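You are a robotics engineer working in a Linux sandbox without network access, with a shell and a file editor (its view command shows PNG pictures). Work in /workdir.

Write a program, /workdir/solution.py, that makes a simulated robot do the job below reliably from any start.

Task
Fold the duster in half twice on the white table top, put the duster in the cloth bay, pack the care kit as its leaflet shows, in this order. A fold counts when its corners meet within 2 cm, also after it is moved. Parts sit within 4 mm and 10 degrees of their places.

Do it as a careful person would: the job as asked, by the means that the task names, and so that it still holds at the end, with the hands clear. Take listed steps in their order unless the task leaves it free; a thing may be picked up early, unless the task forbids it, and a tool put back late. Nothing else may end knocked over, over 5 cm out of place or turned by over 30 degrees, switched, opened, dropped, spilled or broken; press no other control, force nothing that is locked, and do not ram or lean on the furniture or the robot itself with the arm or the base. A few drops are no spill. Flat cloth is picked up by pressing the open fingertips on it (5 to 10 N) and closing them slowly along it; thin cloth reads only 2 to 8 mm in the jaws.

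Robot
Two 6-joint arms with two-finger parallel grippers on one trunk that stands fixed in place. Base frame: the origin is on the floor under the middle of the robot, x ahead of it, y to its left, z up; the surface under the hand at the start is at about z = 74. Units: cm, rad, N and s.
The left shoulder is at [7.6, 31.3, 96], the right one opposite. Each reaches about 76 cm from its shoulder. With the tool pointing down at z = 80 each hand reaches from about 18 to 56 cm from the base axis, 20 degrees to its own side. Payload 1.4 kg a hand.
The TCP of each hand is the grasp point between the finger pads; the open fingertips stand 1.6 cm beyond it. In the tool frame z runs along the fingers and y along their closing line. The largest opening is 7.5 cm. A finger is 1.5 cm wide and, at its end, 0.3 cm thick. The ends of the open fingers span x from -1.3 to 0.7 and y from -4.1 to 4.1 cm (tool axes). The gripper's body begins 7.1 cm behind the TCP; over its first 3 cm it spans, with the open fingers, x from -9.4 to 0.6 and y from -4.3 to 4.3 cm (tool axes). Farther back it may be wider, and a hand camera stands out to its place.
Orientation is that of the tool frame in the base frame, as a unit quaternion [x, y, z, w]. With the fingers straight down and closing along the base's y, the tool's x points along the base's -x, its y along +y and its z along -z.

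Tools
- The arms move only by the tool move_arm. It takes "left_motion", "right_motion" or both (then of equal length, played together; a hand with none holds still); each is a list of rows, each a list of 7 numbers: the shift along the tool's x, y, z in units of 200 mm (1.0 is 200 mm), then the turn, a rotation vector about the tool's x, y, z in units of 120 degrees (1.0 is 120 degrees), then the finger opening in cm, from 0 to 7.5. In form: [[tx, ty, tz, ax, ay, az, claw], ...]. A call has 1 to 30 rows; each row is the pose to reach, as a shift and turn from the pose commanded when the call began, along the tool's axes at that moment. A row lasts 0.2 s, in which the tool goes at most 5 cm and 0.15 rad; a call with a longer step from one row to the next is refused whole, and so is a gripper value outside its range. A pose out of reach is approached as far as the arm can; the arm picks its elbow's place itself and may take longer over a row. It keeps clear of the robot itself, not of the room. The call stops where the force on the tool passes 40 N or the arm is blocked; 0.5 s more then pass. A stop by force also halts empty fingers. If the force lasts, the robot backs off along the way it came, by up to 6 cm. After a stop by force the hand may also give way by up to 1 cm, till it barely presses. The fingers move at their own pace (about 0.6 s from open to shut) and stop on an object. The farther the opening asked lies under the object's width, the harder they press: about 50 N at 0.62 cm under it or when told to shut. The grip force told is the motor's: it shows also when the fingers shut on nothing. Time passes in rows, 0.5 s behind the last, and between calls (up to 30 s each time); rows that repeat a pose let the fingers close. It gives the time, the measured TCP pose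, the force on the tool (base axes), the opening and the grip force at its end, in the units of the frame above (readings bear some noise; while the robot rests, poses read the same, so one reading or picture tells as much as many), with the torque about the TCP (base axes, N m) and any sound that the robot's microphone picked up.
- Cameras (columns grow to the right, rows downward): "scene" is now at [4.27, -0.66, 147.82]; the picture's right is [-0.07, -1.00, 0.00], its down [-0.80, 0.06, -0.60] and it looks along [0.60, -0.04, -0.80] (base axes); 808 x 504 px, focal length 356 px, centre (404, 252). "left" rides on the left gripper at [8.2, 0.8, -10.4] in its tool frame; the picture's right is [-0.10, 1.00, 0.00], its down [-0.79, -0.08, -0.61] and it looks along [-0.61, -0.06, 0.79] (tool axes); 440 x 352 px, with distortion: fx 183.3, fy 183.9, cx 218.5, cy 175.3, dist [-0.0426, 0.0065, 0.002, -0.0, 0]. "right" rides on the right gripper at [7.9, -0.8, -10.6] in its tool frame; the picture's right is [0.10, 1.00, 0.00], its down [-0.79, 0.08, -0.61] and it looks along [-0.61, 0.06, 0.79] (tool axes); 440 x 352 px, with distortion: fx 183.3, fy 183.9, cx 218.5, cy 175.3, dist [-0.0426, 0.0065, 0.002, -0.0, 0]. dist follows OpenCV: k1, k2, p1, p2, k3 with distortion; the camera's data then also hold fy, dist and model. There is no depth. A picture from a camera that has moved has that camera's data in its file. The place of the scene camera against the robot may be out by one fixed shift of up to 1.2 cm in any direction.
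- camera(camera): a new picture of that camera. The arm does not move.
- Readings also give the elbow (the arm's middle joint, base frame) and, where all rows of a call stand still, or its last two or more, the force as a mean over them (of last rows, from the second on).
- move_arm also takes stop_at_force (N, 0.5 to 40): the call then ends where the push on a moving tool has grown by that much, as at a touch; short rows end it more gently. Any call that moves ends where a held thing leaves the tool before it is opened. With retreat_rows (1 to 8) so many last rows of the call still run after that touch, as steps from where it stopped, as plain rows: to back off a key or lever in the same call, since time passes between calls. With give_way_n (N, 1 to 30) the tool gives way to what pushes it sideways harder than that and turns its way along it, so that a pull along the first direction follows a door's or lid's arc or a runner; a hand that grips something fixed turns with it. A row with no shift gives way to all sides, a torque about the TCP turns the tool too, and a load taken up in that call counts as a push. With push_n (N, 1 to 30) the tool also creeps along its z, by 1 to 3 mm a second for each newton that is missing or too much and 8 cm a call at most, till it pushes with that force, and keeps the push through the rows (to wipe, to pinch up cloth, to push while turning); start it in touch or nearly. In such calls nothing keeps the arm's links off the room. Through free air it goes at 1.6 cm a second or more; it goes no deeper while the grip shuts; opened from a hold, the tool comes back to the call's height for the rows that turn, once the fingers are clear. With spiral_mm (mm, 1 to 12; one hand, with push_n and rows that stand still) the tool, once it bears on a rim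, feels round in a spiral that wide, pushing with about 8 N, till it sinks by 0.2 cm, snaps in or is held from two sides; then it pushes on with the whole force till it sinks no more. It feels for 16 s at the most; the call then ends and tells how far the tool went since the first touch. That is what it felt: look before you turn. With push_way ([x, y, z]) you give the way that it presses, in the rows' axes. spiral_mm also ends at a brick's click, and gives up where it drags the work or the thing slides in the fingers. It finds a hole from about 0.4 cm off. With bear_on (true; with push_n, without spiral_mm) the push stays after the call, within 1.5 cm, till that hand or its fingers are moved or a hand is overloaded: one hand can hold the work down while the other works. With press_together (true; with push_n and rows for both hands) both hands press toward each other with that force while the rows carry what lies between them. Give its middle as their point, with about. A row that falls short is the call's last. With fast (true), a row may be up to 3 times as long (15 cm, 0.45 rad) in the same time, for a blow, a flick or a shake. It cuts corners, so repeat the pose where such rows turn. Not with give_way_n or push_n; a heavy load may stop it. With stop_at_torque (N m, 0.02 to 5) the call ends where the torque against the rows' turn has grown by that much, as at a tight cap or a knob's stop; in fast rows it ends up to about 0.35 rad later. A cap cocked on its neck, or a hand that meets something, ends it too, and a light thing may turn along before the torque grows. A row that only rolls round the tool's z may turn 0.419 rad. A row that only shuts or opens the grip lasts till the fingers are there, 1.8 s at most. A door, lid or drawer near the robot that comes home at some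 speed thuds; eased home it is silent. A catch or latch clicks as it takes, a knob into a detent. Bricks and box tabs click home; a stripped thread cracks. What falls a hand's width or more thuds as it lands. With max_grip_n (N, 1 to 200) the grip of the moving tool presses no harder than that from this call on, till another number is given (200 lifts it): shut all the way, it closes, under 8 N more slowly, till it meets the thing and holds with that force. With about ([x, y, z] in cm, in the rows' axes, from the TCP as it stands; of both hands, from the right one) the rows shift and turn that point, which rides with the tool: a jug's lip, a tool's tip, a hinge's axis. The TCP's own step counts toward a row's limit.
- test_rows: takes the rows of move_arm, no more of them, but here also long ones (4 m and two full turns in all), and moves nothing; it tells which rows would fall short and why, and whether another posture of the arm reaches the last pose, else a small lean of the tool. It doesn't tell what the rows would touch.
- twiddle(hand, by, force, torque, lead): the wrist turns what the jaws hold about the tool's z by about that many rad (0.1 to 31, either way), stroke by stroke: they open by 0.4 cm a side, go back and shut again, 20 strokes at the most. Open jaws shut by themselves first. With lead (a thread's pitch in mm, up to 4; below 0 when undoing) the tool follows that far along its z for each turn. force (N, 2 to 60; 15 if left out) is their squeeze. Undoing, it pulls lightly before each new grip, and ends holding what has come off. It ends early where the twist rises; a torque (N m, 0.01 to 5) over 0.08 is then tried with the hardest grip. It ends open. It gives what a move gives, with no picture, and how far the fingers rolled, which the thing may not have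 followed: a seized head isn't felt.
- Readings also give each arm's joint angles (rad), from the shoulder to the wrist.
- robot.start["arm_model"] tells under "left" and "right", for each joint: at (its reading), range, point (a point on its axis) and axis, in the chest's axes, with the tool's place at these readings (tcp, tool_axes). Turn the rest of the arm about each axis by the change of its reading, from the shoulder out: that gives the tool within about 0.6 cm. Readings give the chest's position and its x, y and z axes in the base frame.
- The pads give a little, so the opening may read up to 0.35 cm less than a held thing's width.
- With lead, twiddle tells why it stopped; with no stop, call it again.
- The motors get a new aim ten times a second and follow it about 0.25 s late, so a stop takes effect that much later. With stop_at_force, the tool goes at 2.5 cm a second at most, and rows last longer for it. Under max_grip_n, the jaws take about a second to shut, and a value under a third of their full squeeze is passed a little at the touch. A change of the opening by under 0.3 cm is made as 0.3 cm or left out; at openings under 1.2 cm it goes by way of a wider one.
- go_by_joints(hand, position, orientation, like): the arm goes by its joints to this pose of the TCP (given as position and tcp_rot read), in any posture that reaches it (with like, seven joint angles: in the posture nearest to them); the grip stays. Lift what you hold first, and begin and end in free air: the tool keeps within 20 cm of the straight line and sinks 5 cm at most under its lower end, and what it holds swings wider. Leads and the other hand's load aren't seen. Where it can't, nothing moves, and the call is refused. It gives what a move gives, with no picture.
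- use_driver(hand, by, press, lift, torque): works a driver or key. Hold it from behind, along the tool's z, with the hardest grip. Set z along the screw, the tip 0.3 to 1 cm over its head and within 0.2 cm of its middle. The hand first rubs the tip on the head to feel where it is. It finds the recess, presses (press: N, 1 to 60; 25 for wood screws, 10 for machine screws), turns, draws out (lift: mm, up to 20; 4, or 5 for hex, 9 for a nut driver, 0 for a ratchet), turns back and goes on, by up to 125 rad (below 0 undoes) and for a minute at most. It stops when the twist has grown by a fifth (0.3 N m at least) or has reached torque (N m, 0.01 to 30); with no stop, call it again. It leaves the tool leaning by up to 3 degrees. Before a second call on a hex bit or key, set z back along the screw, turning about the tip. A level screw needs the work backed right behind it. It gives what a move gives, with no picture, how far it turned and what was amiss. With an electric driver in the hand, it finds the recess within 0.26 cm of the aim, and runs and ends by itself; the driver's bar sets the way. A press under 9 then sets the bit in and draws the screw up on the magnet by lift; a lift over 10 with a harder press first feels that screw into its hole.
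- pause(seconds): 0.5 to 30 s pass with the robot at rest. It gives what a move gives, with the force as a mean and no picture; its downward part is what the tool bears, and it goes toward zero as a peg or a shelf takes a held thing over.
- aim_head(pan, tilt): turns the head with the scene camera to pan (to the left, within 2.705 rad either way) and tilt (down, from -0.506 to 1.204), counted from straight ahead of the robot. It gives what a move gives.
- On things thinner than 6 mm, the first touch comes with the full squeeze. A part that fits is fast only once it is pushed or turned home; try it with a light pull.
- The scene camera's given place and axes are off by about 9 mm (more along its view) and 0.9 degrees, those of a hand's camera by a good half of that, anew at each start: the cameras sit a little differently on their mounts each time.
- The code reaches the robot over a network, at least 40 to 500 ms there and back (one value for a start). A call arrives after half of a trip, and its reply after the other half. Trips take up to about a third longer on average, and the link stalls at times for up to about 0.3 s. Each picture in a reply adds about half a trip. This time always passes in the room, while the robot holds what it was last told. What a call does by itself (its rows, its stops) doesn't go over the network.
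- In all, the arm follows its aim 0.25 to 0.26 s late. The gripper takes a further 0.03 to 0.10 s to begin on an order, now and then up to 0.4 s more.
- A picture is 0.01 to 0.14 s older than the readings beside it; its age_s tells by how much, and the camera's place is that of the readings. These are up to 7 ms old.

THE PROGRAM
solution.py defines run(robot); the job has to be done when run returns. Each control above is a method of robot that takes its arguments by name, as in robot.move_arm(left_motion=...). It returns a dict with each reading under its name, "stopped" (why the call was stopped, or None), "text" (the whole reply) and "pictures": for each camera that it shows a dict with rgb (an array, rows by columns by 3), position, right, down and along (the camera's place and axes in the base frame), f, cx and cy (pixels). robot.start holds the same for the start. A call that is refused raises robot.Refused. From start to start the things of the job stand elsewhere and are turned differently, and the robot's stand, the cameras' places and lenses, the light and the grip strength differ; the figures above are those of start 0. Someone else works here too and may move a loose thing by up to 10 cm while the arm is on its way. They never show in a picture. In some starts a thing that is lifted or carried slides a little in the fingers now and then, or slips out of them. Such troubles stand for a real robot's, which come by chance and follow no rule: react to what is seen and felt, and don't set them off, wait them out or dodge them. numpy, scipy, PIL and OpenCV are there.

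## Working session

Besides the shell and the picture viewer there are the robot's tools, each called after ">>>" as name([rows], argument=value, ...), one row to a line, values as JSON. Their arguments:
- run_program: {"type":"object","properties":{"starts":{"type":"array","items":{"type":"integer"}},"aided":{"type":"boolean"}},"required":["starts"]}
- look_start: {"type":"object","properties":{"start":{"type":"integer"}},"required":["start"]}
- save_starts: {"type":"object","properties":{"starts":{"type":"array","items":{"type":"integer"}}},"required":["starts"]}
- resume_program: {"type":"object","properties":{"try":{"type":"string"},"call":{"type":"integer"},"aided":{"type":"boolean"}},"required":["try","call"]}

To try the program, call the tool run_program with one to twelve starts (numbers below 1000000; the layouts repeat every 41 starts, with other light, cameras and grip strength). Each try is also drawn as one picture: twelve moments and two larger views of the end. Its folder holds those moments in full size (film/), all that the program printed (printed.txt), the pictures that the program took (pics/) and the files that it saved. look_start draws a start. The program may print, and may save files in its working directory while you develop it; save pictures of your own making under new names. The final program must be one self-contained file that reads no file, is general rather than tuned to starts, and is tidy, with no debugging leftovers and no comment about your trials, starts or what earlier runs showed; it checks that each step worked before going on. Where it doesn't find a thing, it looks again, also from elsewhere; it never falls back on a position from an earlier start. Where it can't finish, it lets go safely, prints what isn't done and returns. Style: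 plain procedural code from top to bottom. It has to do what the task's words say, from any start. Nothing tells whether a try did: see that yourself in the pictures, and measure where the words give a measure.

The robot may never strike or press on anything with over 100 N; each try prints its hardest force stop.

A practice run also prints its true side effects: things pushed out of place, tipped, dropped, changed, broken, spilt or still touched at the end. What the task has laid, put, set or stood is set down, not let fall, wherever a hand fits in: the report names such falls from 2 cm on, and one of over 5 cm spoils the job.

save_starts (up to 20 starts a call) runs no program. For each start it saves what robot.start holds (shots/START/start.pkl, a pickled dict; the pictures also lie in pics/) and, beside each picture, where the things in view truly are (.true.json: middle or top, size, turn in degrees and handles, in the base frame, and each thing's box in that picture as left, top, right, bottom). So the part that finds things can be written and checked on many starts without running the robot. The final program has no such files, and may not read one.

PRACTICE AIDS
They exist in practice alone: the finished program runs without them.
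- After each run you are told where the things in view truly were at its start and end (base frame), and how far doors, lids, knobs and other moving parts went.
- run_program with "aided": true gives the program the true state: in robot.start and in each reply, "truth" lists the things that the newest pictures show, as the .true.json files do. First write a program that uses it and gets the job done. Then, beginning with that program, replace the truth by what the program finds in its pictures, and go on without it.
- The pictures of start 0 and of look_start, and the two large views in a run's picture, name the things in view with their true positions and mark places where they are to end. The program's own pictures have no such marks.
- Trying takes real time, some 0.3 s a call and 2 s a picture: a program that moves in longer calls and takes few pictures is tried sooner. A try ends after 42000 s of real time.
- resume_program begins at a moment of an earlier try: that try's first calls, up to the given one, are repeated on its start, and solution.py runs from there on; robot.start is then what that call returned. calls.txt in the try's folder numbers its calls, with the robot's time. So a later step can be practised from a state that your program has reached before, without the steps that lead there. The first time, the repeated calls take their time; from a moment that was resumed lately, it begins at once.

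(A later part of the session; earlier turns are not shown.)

View /tmp/m.png

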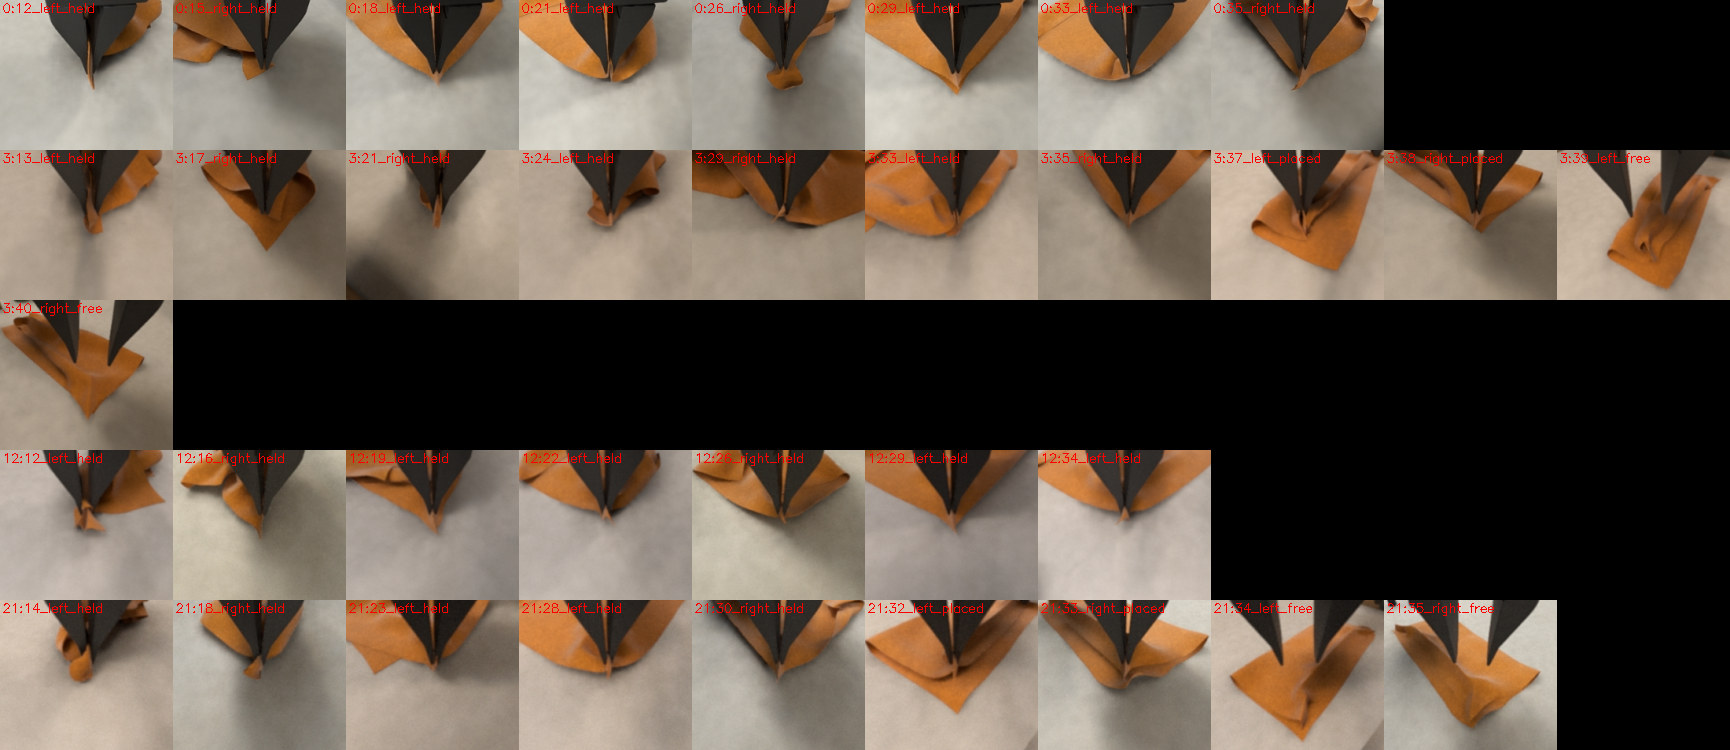

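```bash
cd /workdir && wc -l dev/*.py && cat dev/a_core.py
```

```text
   380 dev/a_core.py
   155 dev/b_cal.py
   304 dev/c_see.py
    37 dev/cl0.py
   193 dev/cl1.py
   151 dev/cl2.py
   152 dev/core0.py
   268 dev/core1.py
    11 dev/crop.py
   665 dev/d_parts.py
    32 dev/dbg0.py
    39 dev/dbg1.py
    44 dev/dbg2.py
    34 dev/dbg3.py
     7 dev/dz.py
    37 dev/e1.py
    18 dev/e10.py
    18 dev/e11.py
    14 dev/e2.py
     8 dev/e3.py
     7 dev/e4.py
    27 dev/e5.py
    21 dev/e6.py
    31 dev/e7.py
    18 dev/e8.py
    29 dev/e9.py
   317 dev/e_cloth.py
    48 dev/f1.py
    29 dev/k1.py
    16 dev/k10.py
    26 dev/k11.py
    23 dev/k12.py
    75 dev/k2.py
    17 dev/k3.py
    15 dev/k4.py
    30 dev/k5.py
    36 dev/k6.py
    43 dev/k7.py
    30 dev/k8.py
    49 dev/k9.py
    11 dev/m16.py
    20 dev/p1.py
    44 dev/p2.py
    19 dev/p3.py
     9 dev/p4.py
    12 dev/p5.py
    20 dev/p6.py
    28 dev/p7.py
    12 dev/p8.py
    19 dev/show.py
    19 dev/t2.py
    70 dev/t3.py
    39 dev/t4.py
    20 dev/t5.py
    42 dev/t6.py
    23 dev/t7.py
    20 dev/t8.py
    13 dev/t9.py
     5 dev/t_ik.py
    21 dev/tops.py
    37 dev/vis0.py
     9 dev/zoom.py
  3966 total
"""Folds the duster twice, puts it in the cloth bay and packs the care kit."""
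import math
import re

import cv2
import numpy as np
from scipy.optimize import linear_sum_assignment
from scipy.spatial.transform import Rotation

# Lengths are in cm and angles in rad. Poses are (position, axes) in the base frame, corrected by the calibration.
TABLE_Z = 74.0
OPEN = 7.5
UP = np.array([0.0, 0.0, 1.0])
SIDE = {"left": 1.0, "right": -1.0}
TIP = np.array([0.0, 0.0, 1.6])
FINGERS_DOWN = np.diag([-1.0, 1.0, -1.0])

# The arms' build: a yaw joint on a column, three pitch joints, a side joint and a roll joint.
# The columns stand on a plate, given by its front left top corner.
BASE = {"left": np.array([6.0, 30.0, 96.0]), "right": np.array([6.0, -30.0, 96.0])}
PLATE = np.array([16.3, 46.0, 86.0])
WRIST_IN_TOOL = np.array([-4.4, 0.0, -16.64])
UPPER, FORE, WRIST_LINK, SHOULDER_OUT, FORE_BEND = 26.4, 25.22, 7.39, 2.0, 0.2404
LOW = np.array([-2.58, -1.53, 0.55, -1.535, -1.535, -2.059])
HIGH = np.array([2.58, 2.05, 3.054, 1.535, 1.535, 2.059])

S = {}


class Failed(Exception):
    """A step could not be done."""


# ---------------------------------------------------------------- geometry

def rot(v):
    return cv2.Rodrigues(np.array(v, float))[0]


def rotvec(m):
    return Rotation.from_matrix(m).as_rotvec()


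def norm(v):
    return float(np.linalg.norm(v))


def unit(v):
    v = np.asarray(v, float)
    return v / (np.linalg.norm(v, axis=-1, keepdims=True) + 1e-12)


def wrap(angle, period=2 * math.pi):
    return (angle + period / 2) % period - period / 2


def at(xy, z):
    return np.array([xy[0], xy[1], z], float)


def heading(angle):
    return np.array([math.cos(angle), math.sin(angle)])


def angle_of(v):
    return math.atan2(v[1], v[0])


def left_of(v):
    return np.array([-v[1], v[0]])


def chain(a, b):
    return a[0] + a[1] @ b[0], a[1] @ b[1]


def inverse(a):
    return -a[1].T @ a[0], a[1].T


def raised(pose, height):
    return pose[0] + UP * height, pose[1]


def turned(pose, angle):
    return pose[0], pose[1] @ rot([0, 0, angle])


def nudged(pose, change):
    return pose[0] + change[:3], rot(change[3:6]) @ pose[1]


def robust_fit(errors, x, spread, scales):
    """Finds the x near zero (within about spread) that makes most of the errors small; scales narrow down."""
    x, spread = np.array(x, float), np.asarray(spread, float)
    for scale in scales:
        error = errors(x)
        slope = np.stack([(errors(x + 1e-5 * step) - error) / 1e-5 for step in np.eye(len(x))], 1)
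        change = np.zeros(len(x))
        for _ in range(6):
            weighted = slope.T / (scale ** 2 + (error + slope @ change) ** 2)
            change = -np.linalg.solve(weighted @ slope + np.diag(spread ** -2), weighted @ error + x / spread ** 2)
        x += change
    return x


# ---------------------------------------------------------------- the arms' kinematics

def tool(yaw=0.0, pitch=0.0, roll=0.0):
    """Fingers down, then leaning towards the heading yaw by pitch; they close across that heading."""
    return rot([0, 0, yaw]) @ rot([0, -pitch, 0]) @ rot([roll, 0, 0]) @ FINGERS_DOWN


def bearing(hand, p):
    return angle_of(np.asarray(p, float)[:2] - BASE[hand][:2])


def wrist_axes(angles):
    return rot([0, angles[0] - math.pi, 0]) @ rot([angles[1], 0, 0]) @ FINGERS_DOWN @ rot([0, 0, angles[2]])


def wrist_angles(hand, p, R):
    local = rot([0, 0, -bearing(hand, p + R @ WRIST_IN_TOOL)]) @ R
    z = local[:, 2]
    link = unit([z[0], 0, z[2]])
    x = np.array([link[2], 0, -link[0]])
    return np.array([math.atan2(link[0], link[2]) % (2 * math.pi), math.asin(np.clip(z[1], -1, 1)),
                     math.atan2(np.cross(x, local[:, 0]) @ z, x @ local[:, 0])])


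def wrist_pose(hand, p, angles):
    local = wrist_axes(angles)
    across = -(local @ WRIST_IN_TOOL)[1] / max(norm((p - BASE[hand])[:2]), 1e-6)
    return rot([0, 0, bearing(hand, p) - math.asin(np.clip(across, -1, 1))]) @ local


def joints_for(hand, p, R):
    w = p + R @ WRIST_IN_TOOL - BASE[hand]
    aim, side, roll = wrist_angles(hand, p, R)
    out = norm(w[:2]) - WRIST_LINK * math.sin(aim) - SHOULDER_OUT
    high = w[2] - WRIST_LINK * math.cos(aim)
    bend = math.acos(np.clip((out ** 2 + high ** 2 - UPPER ** 2 - FORE ** 2) / (2 * UPPER * FORE), -1, 1))
    shoulder = math.atan2(out, high) - math.atan2(FORE * math.sin(bend), UPPER + FORE * math.cos(bend))
    elbow = bend + FORE_BEND
    return np.array([angle_of(w), shoulder, elbow, wrap(aim - shoulder - elbow), side, roll])


def pose_for(hand, q):
    links = ((UPPER, q[1]), (FORE, q[1] + q[2] - FORE_BEND), (WRIST_LINK, q[1] + q[2] + q[3]))
    wrist = [SHOULDER_OUT + sum(size * math.sin(a) for size, a in links), 0,
             sum(size * math.cos(a) for size, a in links)]
    turn = rot([0, 0, q[0]])
    R = turn @ wrist_axes([q[1] + q[2] + q[3], q[4], q[5]])
    return BASE[hand] + turn @ wrist - R @ WRIST_IN_TOOL, R


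def true_pose(hand, read):
    """Where the tool really is when the motors read this pose."""
    fix = S["fix"][hand]
    return chain(chain(fix["base"], pose_for(hand, joints_for(hand, *read) + fix["joints"])), fix["tool"])


def motor_joints(hand, p, R):
    fix = S["fix"][hand]
    return joints_for(hand, *chain(chain(inverse(fix["base"]), (p, R)), inverse(fix["tool"]))) - fix["joints"]


def margin(hand, p, R):
    """How far the nearest joint is from its limit at this pose; below zero it is out of reach."""
    q = motor_joints(hand, p, R)
    return float(min((q - LOW).min(), (HIGH - q).min()))


# ---------------------------------------------------------------- moving

def note(reply):
    S["last"] = reply
    for hand in SIDE:
        S["read"][hand] = (np.array(reply[hand + "_position"], float),
                           Rotation.from_quat(reply[hand + "_tcp_rot"]).as_matrix())
        S["pose"][hand] = true_pose(hand, S["read"][hand])
    return reply


def resync(*hands):
    """Takes the pose that a hand has reached as the one commanded."""
    for hand in hands:
        S["sent"][hand], S["aim"][hand] = S["read"][hand], S["pose"][hand]


def gap(hand):
    return S["last"][hand + "_finger_gap"]


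def row_of(step, opening):
    return [float(v) for v in (*step[0] / 20, *rotvec(step[1]) / math.radians(120), opening)]


def play(frames, **options):
    """Runs rows given as {hand: (position, axes, opening)}; tells whether all of them ran in full."""
    for first in range(0, len(frames), 30):
        chunk = frames[first:first + 30]
        motions, sent = {}, {}
        for hand in chunk[0]:
            motions[hand + "_motion"] = []
            for p, R, opening in (frame[hand] for frame in chunk):
                sent[hand] = pose_for(hand, motor_joints(hand, p, R))
                motions[hand + "_motion"].append(row_of(chain(inverse(S["sent"][hand]), sent[hand]), opening))
        reply = note(S["robot"].move_arm(**motions, **options))
        whole = not reply["stopped"] and "hand out of reach" not in reply["text"]
        for hand, (p, R, opening) in chunk[-1].items():
            S["grip"][hand], S["sent"][hand], S["aim"][hand] = opening, sent[hand], (p, R)
            if not whole or "push_n" in options or norm(p - S["pose"][hand][0]) > 6:
                resync(hand)
        if not whole:
            print("   PLAY", reply["stopped"], [l for l in reply["text"].split("\n") if "out of reach" in l])  # DEV
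            return False
    return True


def rows_through(frames, step=4.6):
    """Fills in rows between frames so that no hand passes the limits of a row."""
    last = {hand: S["aim"][hand] for hand in frames[0]}
    rows = []
    for frame in frames:
        turns = {hand: rotvec(last[hand][1].T @ frame[hand][1]) for hand in frame}
        count = max(1, *(math.ceil(max(norm(frame[hand][0] - last[hand][0]) / step, norm(turns[hand]) / 0.135))
                         for hand in frame))
        for share in np.arange(1, count + 1) / count:
            rows.append({hand: (last[hand][0] + (p - last[hand][0]) * share,
                                last[hand][1] @ rot(turns[hand] * share), opening)
                         for hand, (p, _, opening) in frame.items()})
        last = {hand: frame[hand][:2] for hand in frame}
    return rows


def reachable_pose(hand, p, angles):
    """The pose with these wrist angles, the fingers leaning outwards as much as the reach needs."""
    for lean in np.arange(0, 1.5, 0.02):
        R = wrist_pose(hand, p, angles - [lean, 0, 0])
        if margin(hand, p, R) > 0.02:
            return R
    return wrist_pose(hand, p, angles)


def frames_along(ways, step=4.0):
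    """Frames that take each hand through its list of (position, axes); the hands pass their way points together."""
    last = {hand: (S["aim"][hand][0], wrist_angles(hand, *S["aim"][hand])) for hand in ways}
    frames = []
    for goals in zip(*ways.values()):
        goals = {hand: (p, wrist_angles(hand, p, R)) for hand, (p, R) in zip(ways, goals)}
        count = max(1, *(math.ceil(max(norm(p - last[hand][0]) / step, np.abs(a - last[hand][1]).max() / 0.115))
                         for hand, (p, a) in goals.items()))
        for share in np.arange(1, count + 1) / count:
            frame = {}
            for hand, (p, angles) in goals.items():
                p0, angles0 = last[hand]
                between = p0 + (p - p0) * share
                frame[hand] = (between, reachable_pose(hand, between, angles0 + (angles - angles0) * share),
                               S["grip"][hand])
            frames.append(frame)
        last = goals
    return frames


def travel(ways, step=4.0, **options):
    return play(rows_through(frames_along(ways, step)), **options)


def accepted(hand, poses):
    """Asks the robot whether the hand could take the last two of these poses without meeting the robot itself."""
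    steps = (chain(inverse(S["sent"][hand]), pose_for(hand, motor_joints(hand, *pose))) for pose in poses)
    text = S["robot"].test_rows(**{hand + "_motion": [row_of(step, S["grip"][hand]) for step in steps]})["text"]
    short = re.search(r"fall short: row ([\d, ]+)", text)
    return not short or max(int(row) for row in re.findall(r"\d+", short.group(1))) < len(poses) - 1


def has_room(hand, pose, spare=0.7):
    """Whether the hand keeps clear of the robot's own body at this pose, with some room to spare."""
    p, R = pose
    return p[0] > 30 or accepted(hand, [(p + [10, 0, 8], R), (p + [0, 0, 3], R), (p - [spare, 0, 0], R)])


def with_room(hand, pose):
    """The same pose, moved as far ahead as it takes to clear the robot's own body."""
    return next(moved for moved in ((pose[0] + [ahead, 0, 0], pose[1]) for ahead in range(0, 32, 2))
                if has_room(hand, moved))


def straight(hand, p, R=None, step=3.0, rest=0, **options):
    """Moves in a straight line without changing the lean for the sake of reach."""
    frame = {hand: (np.asarray(p, float), S["aim"][hand][1] if R is None else R, S["grip"][hand])}
    return play(rows_through([frame], step) + [frame] * rest, **options)


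def set_grip(hands, openings, **options):
    return play([{hand: (*S["aim"][hand], opening) for hand in hands} for opening in openings], **options)


def park(*hands):
    """Lifts the hands and takes them to the sides, out of the scene camera's way."""
    ways = {}
    for hand in hands:
        p, R = S["aim"][hand]
        rest = (np.array([22.0, 52.0 * SIDE[hand], 100.0]), tool(0.9 * SIDE[hand], 0.1))
        if norm(p - rest[0]) > 3:
            up = with_room(hand, (at(p, max(p[2], 94.0)), R))
            ways[hand] = [up, (np.array([max(up[0][0], 30.0), up[0][1], up[0][2]]), R) if abs(p[1]) < 44 else up, rest]
    if ways and not travel(ways):
        for hand, way in ways.items():
            travel({hand: [(S["aim"][hand][0] + [6, 0, 3], S["aim"][hand][1]), way[-1]]})


# ---------------------------------------------------------------- cameras

def camera_of(shot):
    axes = np.array([shot["right"], shot["down"], shot["along"]], float).T
    return {"pose": (np.array(shot["position"], float), Rotation.from_matrix(axes).as_matrix()),
            "f": np.array([shot["f"], shot.get("fy", shot["f"])], float),
            "c": np.array([shot["cx"], shot["cy"]], float),
            "dist": np.array(shot.get("dist", np.zeros(5)), float), "rgb": np.asarray(shot["rgb"], np.uint8)}


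def raw_picture(name):
    reply = S["robot"].camera(camera=name)
    S["truth"] = {t["name"]: t for t in reply.get("truth", [])}  # DEV
    return dict(camera_of(reply["pictures"][name]), name=name, gap=gap(name) if name in SIDE else None)


def calibrated(cam):
    """The same picture with the camera's true pose; of a hand's camera also with the tool's pose at that moment."""
    fix = S["fix"][cam["name"]]
    if cam["name"] == "scene":
        return dict(cam, pose=nudged(cam["pose"], fix))
    held_at = true_pose(cam["name"], chain(cam["pose"], inverse(fix["told mount"])))
    return dict(cam, pose=chain(held_at, fix["mount"]), tool=held_at)


def picture(name):
    return calibrated(raw_picture(name))


def distort(xy, k):
    x, y = xy[..., 0], xy[..., 1]
    r2 = np.minimum(x * x + y * y, 3.5)
    radial = 1 + r2 * (k[0] + r2 * (k[1] + r2 * k[4]))
    return np.stack([x * radial + 2 * k[2] * x * y + k[3] * (r2 + 2 * x * x),
                     y * radial + k[2] * (r2 + 2 * y * y) + 2 * k[3] * x * y], -1)


def project(cam, points):
    q = (np.asarray(points, float) - cam["pose"][0]) @ cam["pose"][1]
    return distort(q[..., :2] / np.maximum(q[..., 2:], 0.01), cam["dist"]) * cam["f"] + cam["c"]


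def sights(cam, pixels):
    """The unit rays through these pixels in the camera's own axes."""
    seen = (np.asarray(pixels, float) - cam["c"]) / cam["f"]
    xy = seen.copy()
    for _ in range(8):
        xy += seen - distort(xy, cam["dist"])
    return unit(np.concatenate([xy, np.ones_like(xy[..., :1])], -1))


def on_plane(cam, pixels, z):
    p, R = cam["pose"]
    rays = sights(cam, pixels) @ R.T
    return p + rays * ((z - p[2]) / np.minimum(rays[..., 2], -1e-3))[..., None]


def sample(image, pixels, outside=None):
    """The image's values at these pixels; beyond its border outside, or else the border's."""
    pixels = np.clip(pixels, -1e4, 1e4).astype(np.float32)
    flat = pixels.reshape(-1, 2)
    padded = np.zeros((-(-len(flat) // 256) * 256, 2), np.float32)
    padded[:len(flat)] = flat
    border = cv2.BORDER_REPLICATE if outside is None else cv2.BORDER_CONSTANT
    values = cv2.remap(image, padded.reshape(-1, 256, 2), None, cv2.INTER_LINEAR, borderMode=border,
                       borderValue=[outside or 0] * 4)
    return values.reshape(-1, *image.shape[2:])[:len(flat)].reshape(pixels.shape[:-1] + image.shape[2:])
```

```bash
cd /workdir && cat dev/e_cloth.py dev/f1.py dev/dbg2.py dev/dbg3.py dev/mk.sh
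```

```text
# ---------------------------------------------------------------- seeing the duster

CLOTH = 28.0
CLOTH_Z = TABLE_Z + 0.15
SPACING = 0.25


def cloth_mask(view):
    """Which pixels show the orange duster."""
    view = leaving_out(view, [placed(PARTS[name]["edges"][0], pose) for name, pose in S["parts"].items()])
    red, yellow, _ = np.moveaxis(cv2.GaussianBlur(view["tones"], (0, 0), 0.6), -1, 0)
    core = cv2.morphologyEx(np.uint8((red > 0.27) & (red < 0.72) & (yellow > 0.52)), cv2.MORPH_OPEN, np.ones((2, 2)))
    return cv2.dilate(core, np.ones((5, 5))) * (red + yellow > 0.55) * view["free"]


def cloth_outline(view, middle, reach, z=CLOTH_Z):
    """The duster's outline on the level z within reach of middle, anticlockwise in even steps; or None."""
    steps = np.arange(-reach, reach, 0.125)
    places = np.stack(np.broadcast_arrays(middle[0] + steps, middle[1] + steps[:, None], z), -1)
    on_table = (np.abs(places[..., :2] - S["table"]) < TABLE_HALF + 2).all(-1)
    covered = sample(np.float32(cloth_mask(view)), project(view, places), 0) * on_table
    contours = cv2.findContours(np.uint8(cv2.GaussianBlur(covered, (0, 0), 1.0) > 0.45), cv2.RETR_EXTERNAL,
                                cv2.CHAIN_APPROX_NONE)[0]
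    largest = max(contours, key=cv2.contourArea, default=None)
    if largest is None or cv2.contourArea(largest) < 12 * 64:
        return None
    points = places[largest[:, 0, 1], largest[:, 0, 0], :2]
    points = points if cv2.contourArea(largest, oriented=True) > 0 else points[::-1]
    points = sum(np.roll(points, shift, 0) for shift in (-1, 0, 1)) / 3
    way = np.append(0, np.cumsum(np.linalg.norm(np.diff(points, axis=0), axis=1)))
    return np.stack([np.interp(np.arange(0, way[-1], SPACING), way, column) for column in points.T], 1)


def area_of(outline):
    return cv2.contourArea(np.float32(outline))


def see_cloth(tag=""):
    """The duster's outline from the head; if it does not show there, from the hands that are free."""
    view = look("scene")
    outline = cloth_outline(view, S["zone"] + [14, 0], 45)
    top(tag, view, outline)  # DEV
    for hand in SIDE:
        if outline is None and not any(map(has_cloth, SIDE)):
            views = overviews(at(S["zone"] + [8, 20 * SIDE[hand]], TABLE_Z), hand)
            outlines = [cloth_outline(view, S["zone"] + [14, 0], 45) for view in views]
            outline = max((one for one in outlines if one is not None), key=area_of, default=None)
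    if outline is None:
        raise Failed("the duster is not to be found")
    return outline


def corner_at(outline, index):
    """The corner at this point of the outline: its tip, the way into the cloth, and a flaw below 1 if it is square."""
    lines, rough = [], 0.0
    for way in (1, -1):
        leg = outline[(index + way * np.arange(3, 19)) % len(outline)]
        _, sizes, axes = np.linalg.svd(leg - leg.mean(0), full_matrices=False)
        lines.append((leg.mean(0), axes[0] * np.sign(axes[0] @ (leg[-1] - leg[0]))))
        rough = max(rough, sizes[1] / 4)
    (a, along_a), (b, along_b) = lines
    angle = wrap(angle_of(along_b) - angle_of(along_a))
    tip, inward = outline[index], heading(angle_of(along_a) + angle % (2 * math.pi) / 2)
    if not 0.6 < angle < 2.5:
        return {"tip": tip, "inward": inward, "flaw": 9.0}
    crossing = a + along_a * np.linalg.solve(np.column_stack([along_a, -along_b]), b - a)[0]
    flaw = norm([(angle - math.pi / 2) / 0.5, rough / 0.25, max(0.0, norm(crossing - tip) - 0.2) / 0.9])
    return {"tip": (tip + crossing) / 2 if flaw < 1 else tip, "inward": inward, "flaw": flaw}


def corners_of(outline):
    """The corners at all points where the outline sticks out."""
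    ahead, behind = np.roll(outline, -8, 0) - outline, outline - np.roll(outline, 8, 0)
    bend = np.arctan2(behind[:, 0] * ahead[:, 1] - behind[:, 1] * ahead[:, 0], (ahead * behind).sum(1))
    sharpest = np.max([np.roll(bend, shift) for shift in range(-7, 8)], 0)
    return [dict(corner_at(outline, i), index=i) for i in np.nonzero((bend == sharpest) & (bend > 0.6))[0]]


def whole_edges(outline):
    """The pairs of square corners with a whole edge of the duster between them, as (flaw, left one, right one)."""
    square, edges = [corner for corner in corners_of(outline) if corner["flaw"] < 1.5], []
    for left in square:
        for right in square:
            between = outline[np.arange(left["index"], left["index"] + (right["index"] - left["index"]) % len(outline))
                              % len(outline)]
            length, across = norm(right["tip"] - left["tip"]), left_of(unit(right["tip"] - left["tip"]))
            if CLOTH - 6 < length < CLOTH + 1.5 and len(between) * SPACING < CLOTH + 5:
                crooked = np.abs((between - left["tip"]) @ across).max()
                if crooked < 4:
                    edges.append((left["flaw"] + right["flaw"] + crooked / 2 + abs(length - CLOTH) / 3, left, right))
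    return sorted(edges, key=lambda edge: edge[0])


# ---------------------------------------------------------------- holding the duster

class LostHold(Exception):
    """The duster is not in the fingers as it should be."""


def has_cloth(hand):
    return S["grip"][hand] == 0 and gap(hand) > 0.07


def tip_of(hand):
    return placed(TIP, S["pose"][hand])


def holding(hand, spot, height, yaw, pitch=0.3):
    """The pose with the fingertips at this height over spot, leaning outwards as far as the reach needs."""
    tip, axis = at(spot, TABLE_Z + height), at(left_of(heading(bearing(hand, spot))), 0)
    for lean in np.arange(0, 1.5, 0.04):
        R = rot(-lean * axis) @ tool(yaw, pitch)
        if margin(hand, tip - R @ TIP, R) > 0.1:
            break
    return tip - R @ TIP, R


def pinching(hand, spot, yaw, z=TABLE_Z):
    """The pose with both fingertips on spot, closing across yaw and clear of everything; None if there is none."""
    things = obstacles(("duster",))
    for pitch in (0.0, 0.15, -0.15, 0.3, -0.3, 0.42, -0.42, 0.52, -0.52, 0.62, 0.7):
        R = tool(yaw, pitch)
        pose = (at(spot, z) - R @ TIP, R)
        if min(margin(hand, *raised(pose, up)) for up in (0, 5)) > 0.08 and \
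                clearance(placed(hand_points(5.0), raised(pose, 0.3)), things) > 0.6 and has_room(hand, pose):
            return pose
    return None


def press_down(hand, openings, force):
    """Presses the fingertips straight down on what lies under them while the fingers move."""
    p, R = S["aim"][hand]
    rows = [{hand: (p - UP * 0.04 * (k + 1), R, float(opening))} for k, opening in enumerate(openings)]
    return play(rows, push_n=force, push_way=[float(v) for v in R.T @ -UP])


def pinch(hand, pose, opening, force=6):
    """Pinches up the cloth under this pose and lifts it a little. Tells whether it is held."""
    S["grip"][hand] = opening
    play(rows_through([{hand: (*raised(pose, up), opening)} for up in (3.0, 1.5, 0.5)], 3.0))
    if not press_down(hand, [opening] * 4 + list(np.arange(opening - 0.4, 0.5, -0.4)) + [0] * 4, force):
        press_down(hand, [0] * 4, force)
    S["grip"][hand] = 0
    st(hand, "pinch")  # DEV
    straight(hand, *raised(S["aim"][hand], 4.0), step=2.0)
    resync(hand)
    print("   asked", placed(TIP, pose), "now", tip_of(hand), "gap", gap(hand))  # DEV
    return has_cloth(hand)


def take_corner(hand, corner, opening=3.4, either_way=False):
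    """Pinches the duster just inside this corner, closing across its diagonal; the hand's camera aims it."""
    tip, inward = corner["tip"], corner["inward"]
    for wider in (0.0, 0.8, 1.8):
        S["grip"][hand], inset = min(opening + wider, OPEN), min(opening + wider, 4.5) / 2 + 0.6
        yaws = [angle_of(inward) + turn for turn in (0, 0.3, -0.3, 0.6, -0.6) + (math.pi,) * either_way]
        pose = next(filter(None, (pinching(hand, tip + inward * inset, yaw) for yaw in yaws)), None)
        if pose is None:
            break
        if wider:
            straight(hand, *raised(pose, 5.0))
        elif not go_over(hand, raised(pose, 5.0)):
            break
        view = look(hand)
        outline = cloth_outline(view, tip, 9)
        close = [] if outline is None else np.nonzero(np.linalg.norm(outline - tip, axis=1) < 3.5)[0]
        if not len(close):
            break
        seen = corner_at(outline, close[np.argmin(outline[close] @ inward)])
        keep(view, hand + "_corner", [at(seen["tip"], CLOTH_Z), at(seen["tip"] + seen["inward"] * inset, CLOTH_Z)])  # DEV
        print("corner", hand, "scene", tip, inward, "hand", seen["tip"], seen["inward"], "%.2f" % seen["flaw"], near_corner(seen["tip"]))  # DEV
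        tip, inward = seen["tip"], seen["inward"] if seen["flaw"] < 1.2 else inward
        pose = (pose[0] + at(tip + inward * inset - placed(TIP, pose)[:2], 0), pose[1])
        if pinch(hand, pose, S["grip"][hand]):
            S["inset"][hand] = inset
            keep(look(hand), hand + "_held")  # DEV
            return
    raise LostHold


def carry_cloth(ways, step=3.0):
    """Takes the hands that hold the duster along their ways."""
    whole = travel(ways, step)
    if not whole and all(map(has_cloth, ways)):
        travel({hand: way[-1:] for hand, way in ways.items()}, step)
    if not all(map(has_cloth, ways)):
        raise LostHold


def abreast(stations, span, yaw):
    """The ways of both hands side by side through stations (x from the zone's near end, height)."""
    return {hand: [holding(hand, S["zone"] + [x, side * span / 2], height, -side * yaw) for x, height in stations]
            for hand, side in SIDE.items()}


def stretch(x, height, span, yaw):
    """Draws the hands apart till the cloth between them is taut. Gives their distance then."""
    while True:
        carry_cloth(abreast([(x, height)], span, yaw))
        apart = norm(tip_of("left") - tip_of("right"))
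        print("stretch", round(span, 1), round(apart, 2), gap("left"), gap("right"))  # DEV
        if span - apart > 1.2 or span > 42:
            return apart
        span += 2.5


def let_go(*hands):
    """Opens the fingers close over the table and lifts them off the cloth."""
    play([{hand: (*raised(S["aim"][hand], 0.05 * k), opening) for hand in hands}
          for k, opening in enumerate([0.6, 1.2, 1.8, 2.4, 3.0, 3.0], 1)])
    travel({hand: [raised(S["aim"][hand], 7.0)] for hand in hands}, step=2.5)


def lay_aside():
    """After a mishap: lays down in the zone what a hand still holds, and takes the hands away."""
    for hand in SIDE:
        if not has_cloth(hand):
            S["grip"][hand] = 3.0
            park(hand)
    holders = [hand for hand in SIDE if has_cloth(hand)]
    if len(holders) == 2:
        travel(abreast([(6, 24), (24, 1.5)], min(20.0, norm(tip_of("left") - tip_of("right")) + 2), 0.8))
    elif holders:
        travel({holders[0]: trailing_way(holders[0])})
    if holders:
        let_go(*holders)
    park("left", "right")


# ---------------------------------------------------------------- spreading the duster

def trailing_way(hand):
    """A way that lifts the duster off the table and draws it across the zone, so that its farthest corner trails."""
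    side, here = SIDE[hand], tip_of(hand)[:2]
    first, last = S["zone"] + [-1, -15 * side], S["zone"] + [25, 19 * side]
    way = [(here, 8), (0.6 * here + 0.4 * (S["zone"] + [12, 0]), 28), (first + [6, 5 * side], 40), (first, 39),
           (0.1 * first + 0.9 * last, 5), (last, 2)]
    return [holding(hand, spot, height, -0.7 * side) for spot, height in way]


def lay_away(length, span, yaw):
    """With the duster hanging from both hands by this length, lays it on the table going away from the robot."""
    carry_cloth(abreast([(-5, length + 1), (1.15 * length - 7, 3), (1.15 * length - 3, 2)], span, yaw))


def lift_between(length, span, yaw):
    """Lifts the duster by both hands till it hangs free over the zone's near end, and stretches it. Gives its span."""
    here = (tip_of("left") + tip_of("right"))[0] / 2 - S["zone"][0]
    span = min(span, norm(tip_of("left") - tip_of("right")))
    carry_cloth(abreast([(0.7 * here, 14), (0, length + 3)], max(span, 20.0), yaw))
    return stretch(-5, length + 3, max(span, 20.0) + 2, yaw)


def untangle(outline):
    """Gets from any heap to a spread duster: by one end, then by a diagonal, then by two neighbouring corners."""
    middle = outline.mean(0)
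    ends = sorted(corners_of(outline), key=lambda corner: -norm(corner["tip"] - middle))
    ends = [dict(end, inward=unit(end["inward"] + unit(middle - end["tip"]))) for end in ends]
    hand, end = next(((hand, end) for end in ends for hand in sorted(SIDE, key=lambda hand: SIDE[hand] * end["inward"][1])
                      if any(pinching(hand, end["tip"] + 3 * end["inward"], angle_of(end["inward"]) + turn)
                             for turn in (0, math.pi))), (None, None))
    if hand is None:
        raise Failed("the duster lies out of reach")
    other = "left" if hand == "right" else "right"
    take_corner(hand, end, 6.5, either_way=True)
    carry_cloth({hand: trailing_way(hand)}, 3.5)

    held = tip_of(hand)[:2]
    corner = max(corners_of(see_cloth("kite")), key=lambda corner: norm(corner["tip"] - held) - min(corner["flaw"], 2))
    take_corner(other, corner)
    span = lift_between(20, 28, 1.1)
    lay_away(22, span, 1.1)
    let_go(hand)

    ends = [tip_of(one)[:2] for one in SIDE]
    corner = max(corners_of(see_cloth("triangle")),
                 key=lambda corner: (corner["tip"] - ends[0]) @ left_of(unit(ends[0] - ends[1])) - 3 * min(corner["flaw"], 2))
    take_corner(hand, corner)
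    span = lift_between(26, 20, 0.8)
    lay_away(26, span, 0.8)
    let_go("left", "right")
    park("left", "right")


# ---------------------------------------------------------------- the cloth's place

def choose_zone():
    """The middle of the near end of the patch of table on which the duster is spread."""
    x, y = S["table"]
    S["zone"] = np.array([max(25.0, x - 31), max(y + 1.5, -7.0)])
    S["inset"] = {}


def in_zone(spots, extra=0.0):
    x, y = (spots - S["zone"]).T
    return (x < 40 + extra) & (y < 25 + extra)


def note_duster(outline):
    (x, y), sizes, angle = cv2.minAreaRect(np.float32(outline))
    S["duster"] = ((np.array([x, y, TABLE_Z]), rot([0, 0, math.radians(angle)])), np.append(sizes, 4.4) / 2, False)


def clear_zone():
    """Stands the parts that are in the duster's way farther to the left."""
    for _ in range(16):
        check_parts()
        extra = {name: 5.0 if name == "bottle" else PARTS[name]["size"][0] / 2 - 1 for name in S["parts"]}
        names = [name for name, pose in S["parts"].items() if in_zone(pose[0][:2], extra[name])]
        names.sort(key=lambda name: (name != "bottle", norm(S["parts"][name][0][:2] - BASE["left"][:2])))
        if not any(shift_part("left", name, S["zone"] + [8, 40], lambda spots: ~in_zone(spots, extra[name] + 1.5))
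                   for name in names):
            print("zone left with", names)  # DEV
            break
        park("left")

def fold_once(left, right):
    take_corner("left", left); take_corner("right", right)
    span = lift_between(26, 21, 0.8)
    lay_away(26, span, 0.8)
    outline = see_cloth("laid")
    mark('laid')
    edges = [e for e in whole_edges(outline) if e[1]["tip"][1] - e[2]["tip"][1] > 24]
    print("edges", [(round(e[0], 2), e[1]["tip"], e[2]["tip"]) for e in edges])
    if not edges:
        let_go("left", "right"); park("left", "right"); return False
    _, left, right = edges[0]
    middle = (left["tip"] + right["tip"]) / 2; across = unit(left["tip"] - right["tip"]); ahead = -left_of(across)
    ways = {}
    for hand, side in SIDE.items():
        a = tip_of(hand)[:2]; b = middle + ahead * S["inset"][hand] * 0.75 + across * side * span / 2
        yaw = angle_of(ahead) - 0.8 * side
        ways[hand] = [holding(hand, a + (b - a) * s, h, yaw, p) for s, h, p in ((0.15, 6, .3), (0.35, 9.5, .3), (0.55, 10.5, .3), (0.75, 7.5, .3), (0.92, 3.5, .3), (1, 1.5, .25), (1, 0.6, .25))]
    carry_cloth(ways, 2.0)
    for hand in SIDE: keep(look(hand), hand + "_placed")
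    print('placed', tr(), dists())
    let_go("left", "right")
    for hand in SIDE: keep(look(hand), hand + "_free")
    park("left", "right")
    see_cloth("half"); mark('half')
    return True

def run(robot):
    begin(robot)
    survey_things(calibrate())
    choose_zone(); park('left', 'right'); print('zone', S['zone'], S['table'])
    try:
        note_duster(see_cloth('start'))
        clear_zone()
        mark('clear')
        for attempt in range(4):
            try:
                outline = see_cloth('loop')
                edges = [e for e in whole_edges(outline) if e[1]["tip"][1] - e[2]["tip"][1] > 12]
                print("edges", [(round(e[0], 2), e[1]["tip"], e[2]["tip"]) for e in edges])
                if edges:
                    if fold_once(*edges[0][1:]): break
                elif attempt < 2: untangle(outline)
                else: break
            except LostHold:
                print('LOST', gap('left'), gap('right')); lay_aside()
    except Failed as e:
        print('FAILED', e)


import pickle, builtins
_LOGF=open('log.txt','w')
def print(*a):
    builtins.print('%6.1f'%S.get('last',{}).get('time',0),*a,file=_LOGF); _LOGF.flush()
np.set_printoptions(suppress=True,precision=2,linewidth=200)
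d=math.radians
_N=[0]
TN={'pot':'touch up pot','tin':'green beeswax tin','bottle':'worktop oil bottle','cork':'cork block',**{c:c+' filler stick' for c in ("black", "brown", "yellow", "white")}}
def tr():
    t=S.get('truth',{}).get('duster')
    return t and (t['own_corners'],t['lies_open'],t['top_z'])
def keep(cam,tag,pts=(),shapes=(),k=1):
    _N[0]+=1
    im=cv2.resize(cam['rgb'][:,:,::-1],None,fx=k,fy=k,interpolation=cv2.INTER_CUBIC).copy()
    for p in pts:
        u=(project(cam,p)+.5)*k-.5; cv2.drawMarker(im,(int(round(u[0])),int(round(u[1]))),(255,0,0),cv2.MARKER_CROSS,9,1)
    for sh,pose in shapes:
        _,px,_,ok=edges_seen(sh,cam,pose[0][None],pose[1])
        for u in (px[ok]+.5)*k-.5: cv2.circle(im,(int(round(u[0])),int(round(u[1]))),0,(255,255,0),-1)
    cv2.imwrite(f's{_N[0]:03d}_{tag}.png',im if cam['name']=='scene' else im[::-1,::-1])
def snap(name='scene',tag=''):
    c=picture(name); keep(c,name+tag); print('snap',_N[0],name,tag,tr()); return c
def st(h,tag=''):
    l=S['last']; print(tag,h,'p',S['pose'][h][0],'aim',S['aim'][h][0],'F',l[h+'_ft_force'],'T',l[h+'_wrist_torque'],'gap',l[h+'_finger_gap'],l[h+'_gripper_force'],l['stopped'])
def top(tag='',cam=None,pts=(),k=7,c=None):
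    cam=cam or picture('scene'); _N[0]+=1
    c=c if c is not None else S['zone']['middle']
    x1,y1=c[0]+25,c[1]+25
    X,Y=np.meshgrid(x1-np.arange(50*k)/k,y1-np.arange(50*k)/k,indexing='ij')
    im=sample(cam['rgb'],project(cam,np.stack([X,Y,0*X+74.2],-1)))[:,:,::-1].copy()
    t=S['truth'].get('duster')
    if t:
        for i,q in enumerate(t['own_corners']): cv2.putText(im,str(i),(int((y1-q[1])*k)-4,int((x1-q[0])*k)+4),0,0.5,(255,0,0),1)
    for q in pts: cv2.drawMarker(im,(int((y1-q[1])*k),int((x1-q[0])*k)),(0,160,0),cv2.MARKER_CROSS,9,1)
    cv2.imwrite(f's{_N[0]:03d}_{tag}.png',im)
    print('top',_N[0],tag,tr())
    return cam
def dist():
    if not tr(): return
    C=np.array(tr()[0]); print('   dist',[round(norm(C[i]-C[j]),1) for i,j in((0,1),(1,2),(2,3),(3,0),(0,2),(1,3))])
def dump(tag):
    pickle.dump({k:v for k,v in S.items() if k not in('robot','last')},open(f'state_{tag}.pkl','wb'))

def top(tag='',cam=None,outline=None,k=6,c=None,pts=()):
    cam=cam or picture('scene'); _N[0]+=1
    c=c if c is not None else S['zone']+[14,0]
    x1,y1=c[0]+24,c[1]+25
    X,Y=np.meshgrid(x1-np.arange(48*k)/k,y1-np.arange(50*k)/k,indexing='ij')
    im=sample(cam['rgb'],project(cam,np.stack([X,Y,0*X+74.2],-1)))[:,:,::-1].copy()
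    px=lambda q:(int((y1-q[1])*k),int((x1-q[0])*k))
    t=S['truth'].get('duster'); off=gauge()
    if t:
        for i,q in enumerate(t['own_corners']):
            u=px(np.array(q[:2])+off); cv2.putText(im,str(i),(u[0]-4,u[1]+4),0,0.45,(255,0,0),1)
    if outline is not None:
        for q in corners_of(outline):
            if q['flaw']<1.5: cv2.line(im,px(q['tip']-q['inward']*2.5),px(q['tip']-q['inward']*1),(0,160,0) if q['flaw']<1 else (0,0,255),2)
    for q in pts: cv2.drawMarker(im,px(q),(0,160,0),cv2.MARKER_CROSS,9,1)
    cv2.imwrite(f's{_N[0]:03d}_T{tag}.png',im)
    print('top',_N[0],tag,tr(),'area',outline is not None and round(area_of(outline)), dists())
    return cam
def gauge():
    t=S['truth'].get('care kit caddy')
    if t and 'gauge' not in S: S['gauge']=S['caddy'][0][:2]-t['centre'][:2]
    return S.get('gauge',np.zeros(2))
def dists():
    if not tr(): return
    C=np.array(tr()[0]); return [round(norm(C[i]-C[j]),1) for i,j in((0,1),(1,2),(2,3),(3,0),(0,2),(1,3))]
def near_corner(p):
    if not tr(): return
    E=np.array(tr()[0])[:,:2]+gauge()-p; i=int(np.linalg.norm(E,axis=1).argmin()); return i,E[i].round(1)
def resume(robot,run,tag):
    begin(robot); keepers={k:S[k] for k in('robot','last')}
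    S.update(pickle.load(open(f'/workdir/runs/{run}/state_{tag}.pkl','rb'))); S.update(keepers); note(robot.start)
def mark(tag):
    note(S['robot'].pause(seconds=0.5)); dump(tag); print('MARK',tag)
#!/bin/bash
cd /workdir/dev; cat a_core.py b_cal.py c_see.py d_parts.py e_cloth.py dbg2.py dbg3.py "$@" > ../solution.py; python3 -m pyflakes ../solution.py 2>/dev/null | grep -v redefinition | head; python3 -c "import ast;ast.parse(open('../solution.py').read())"
```

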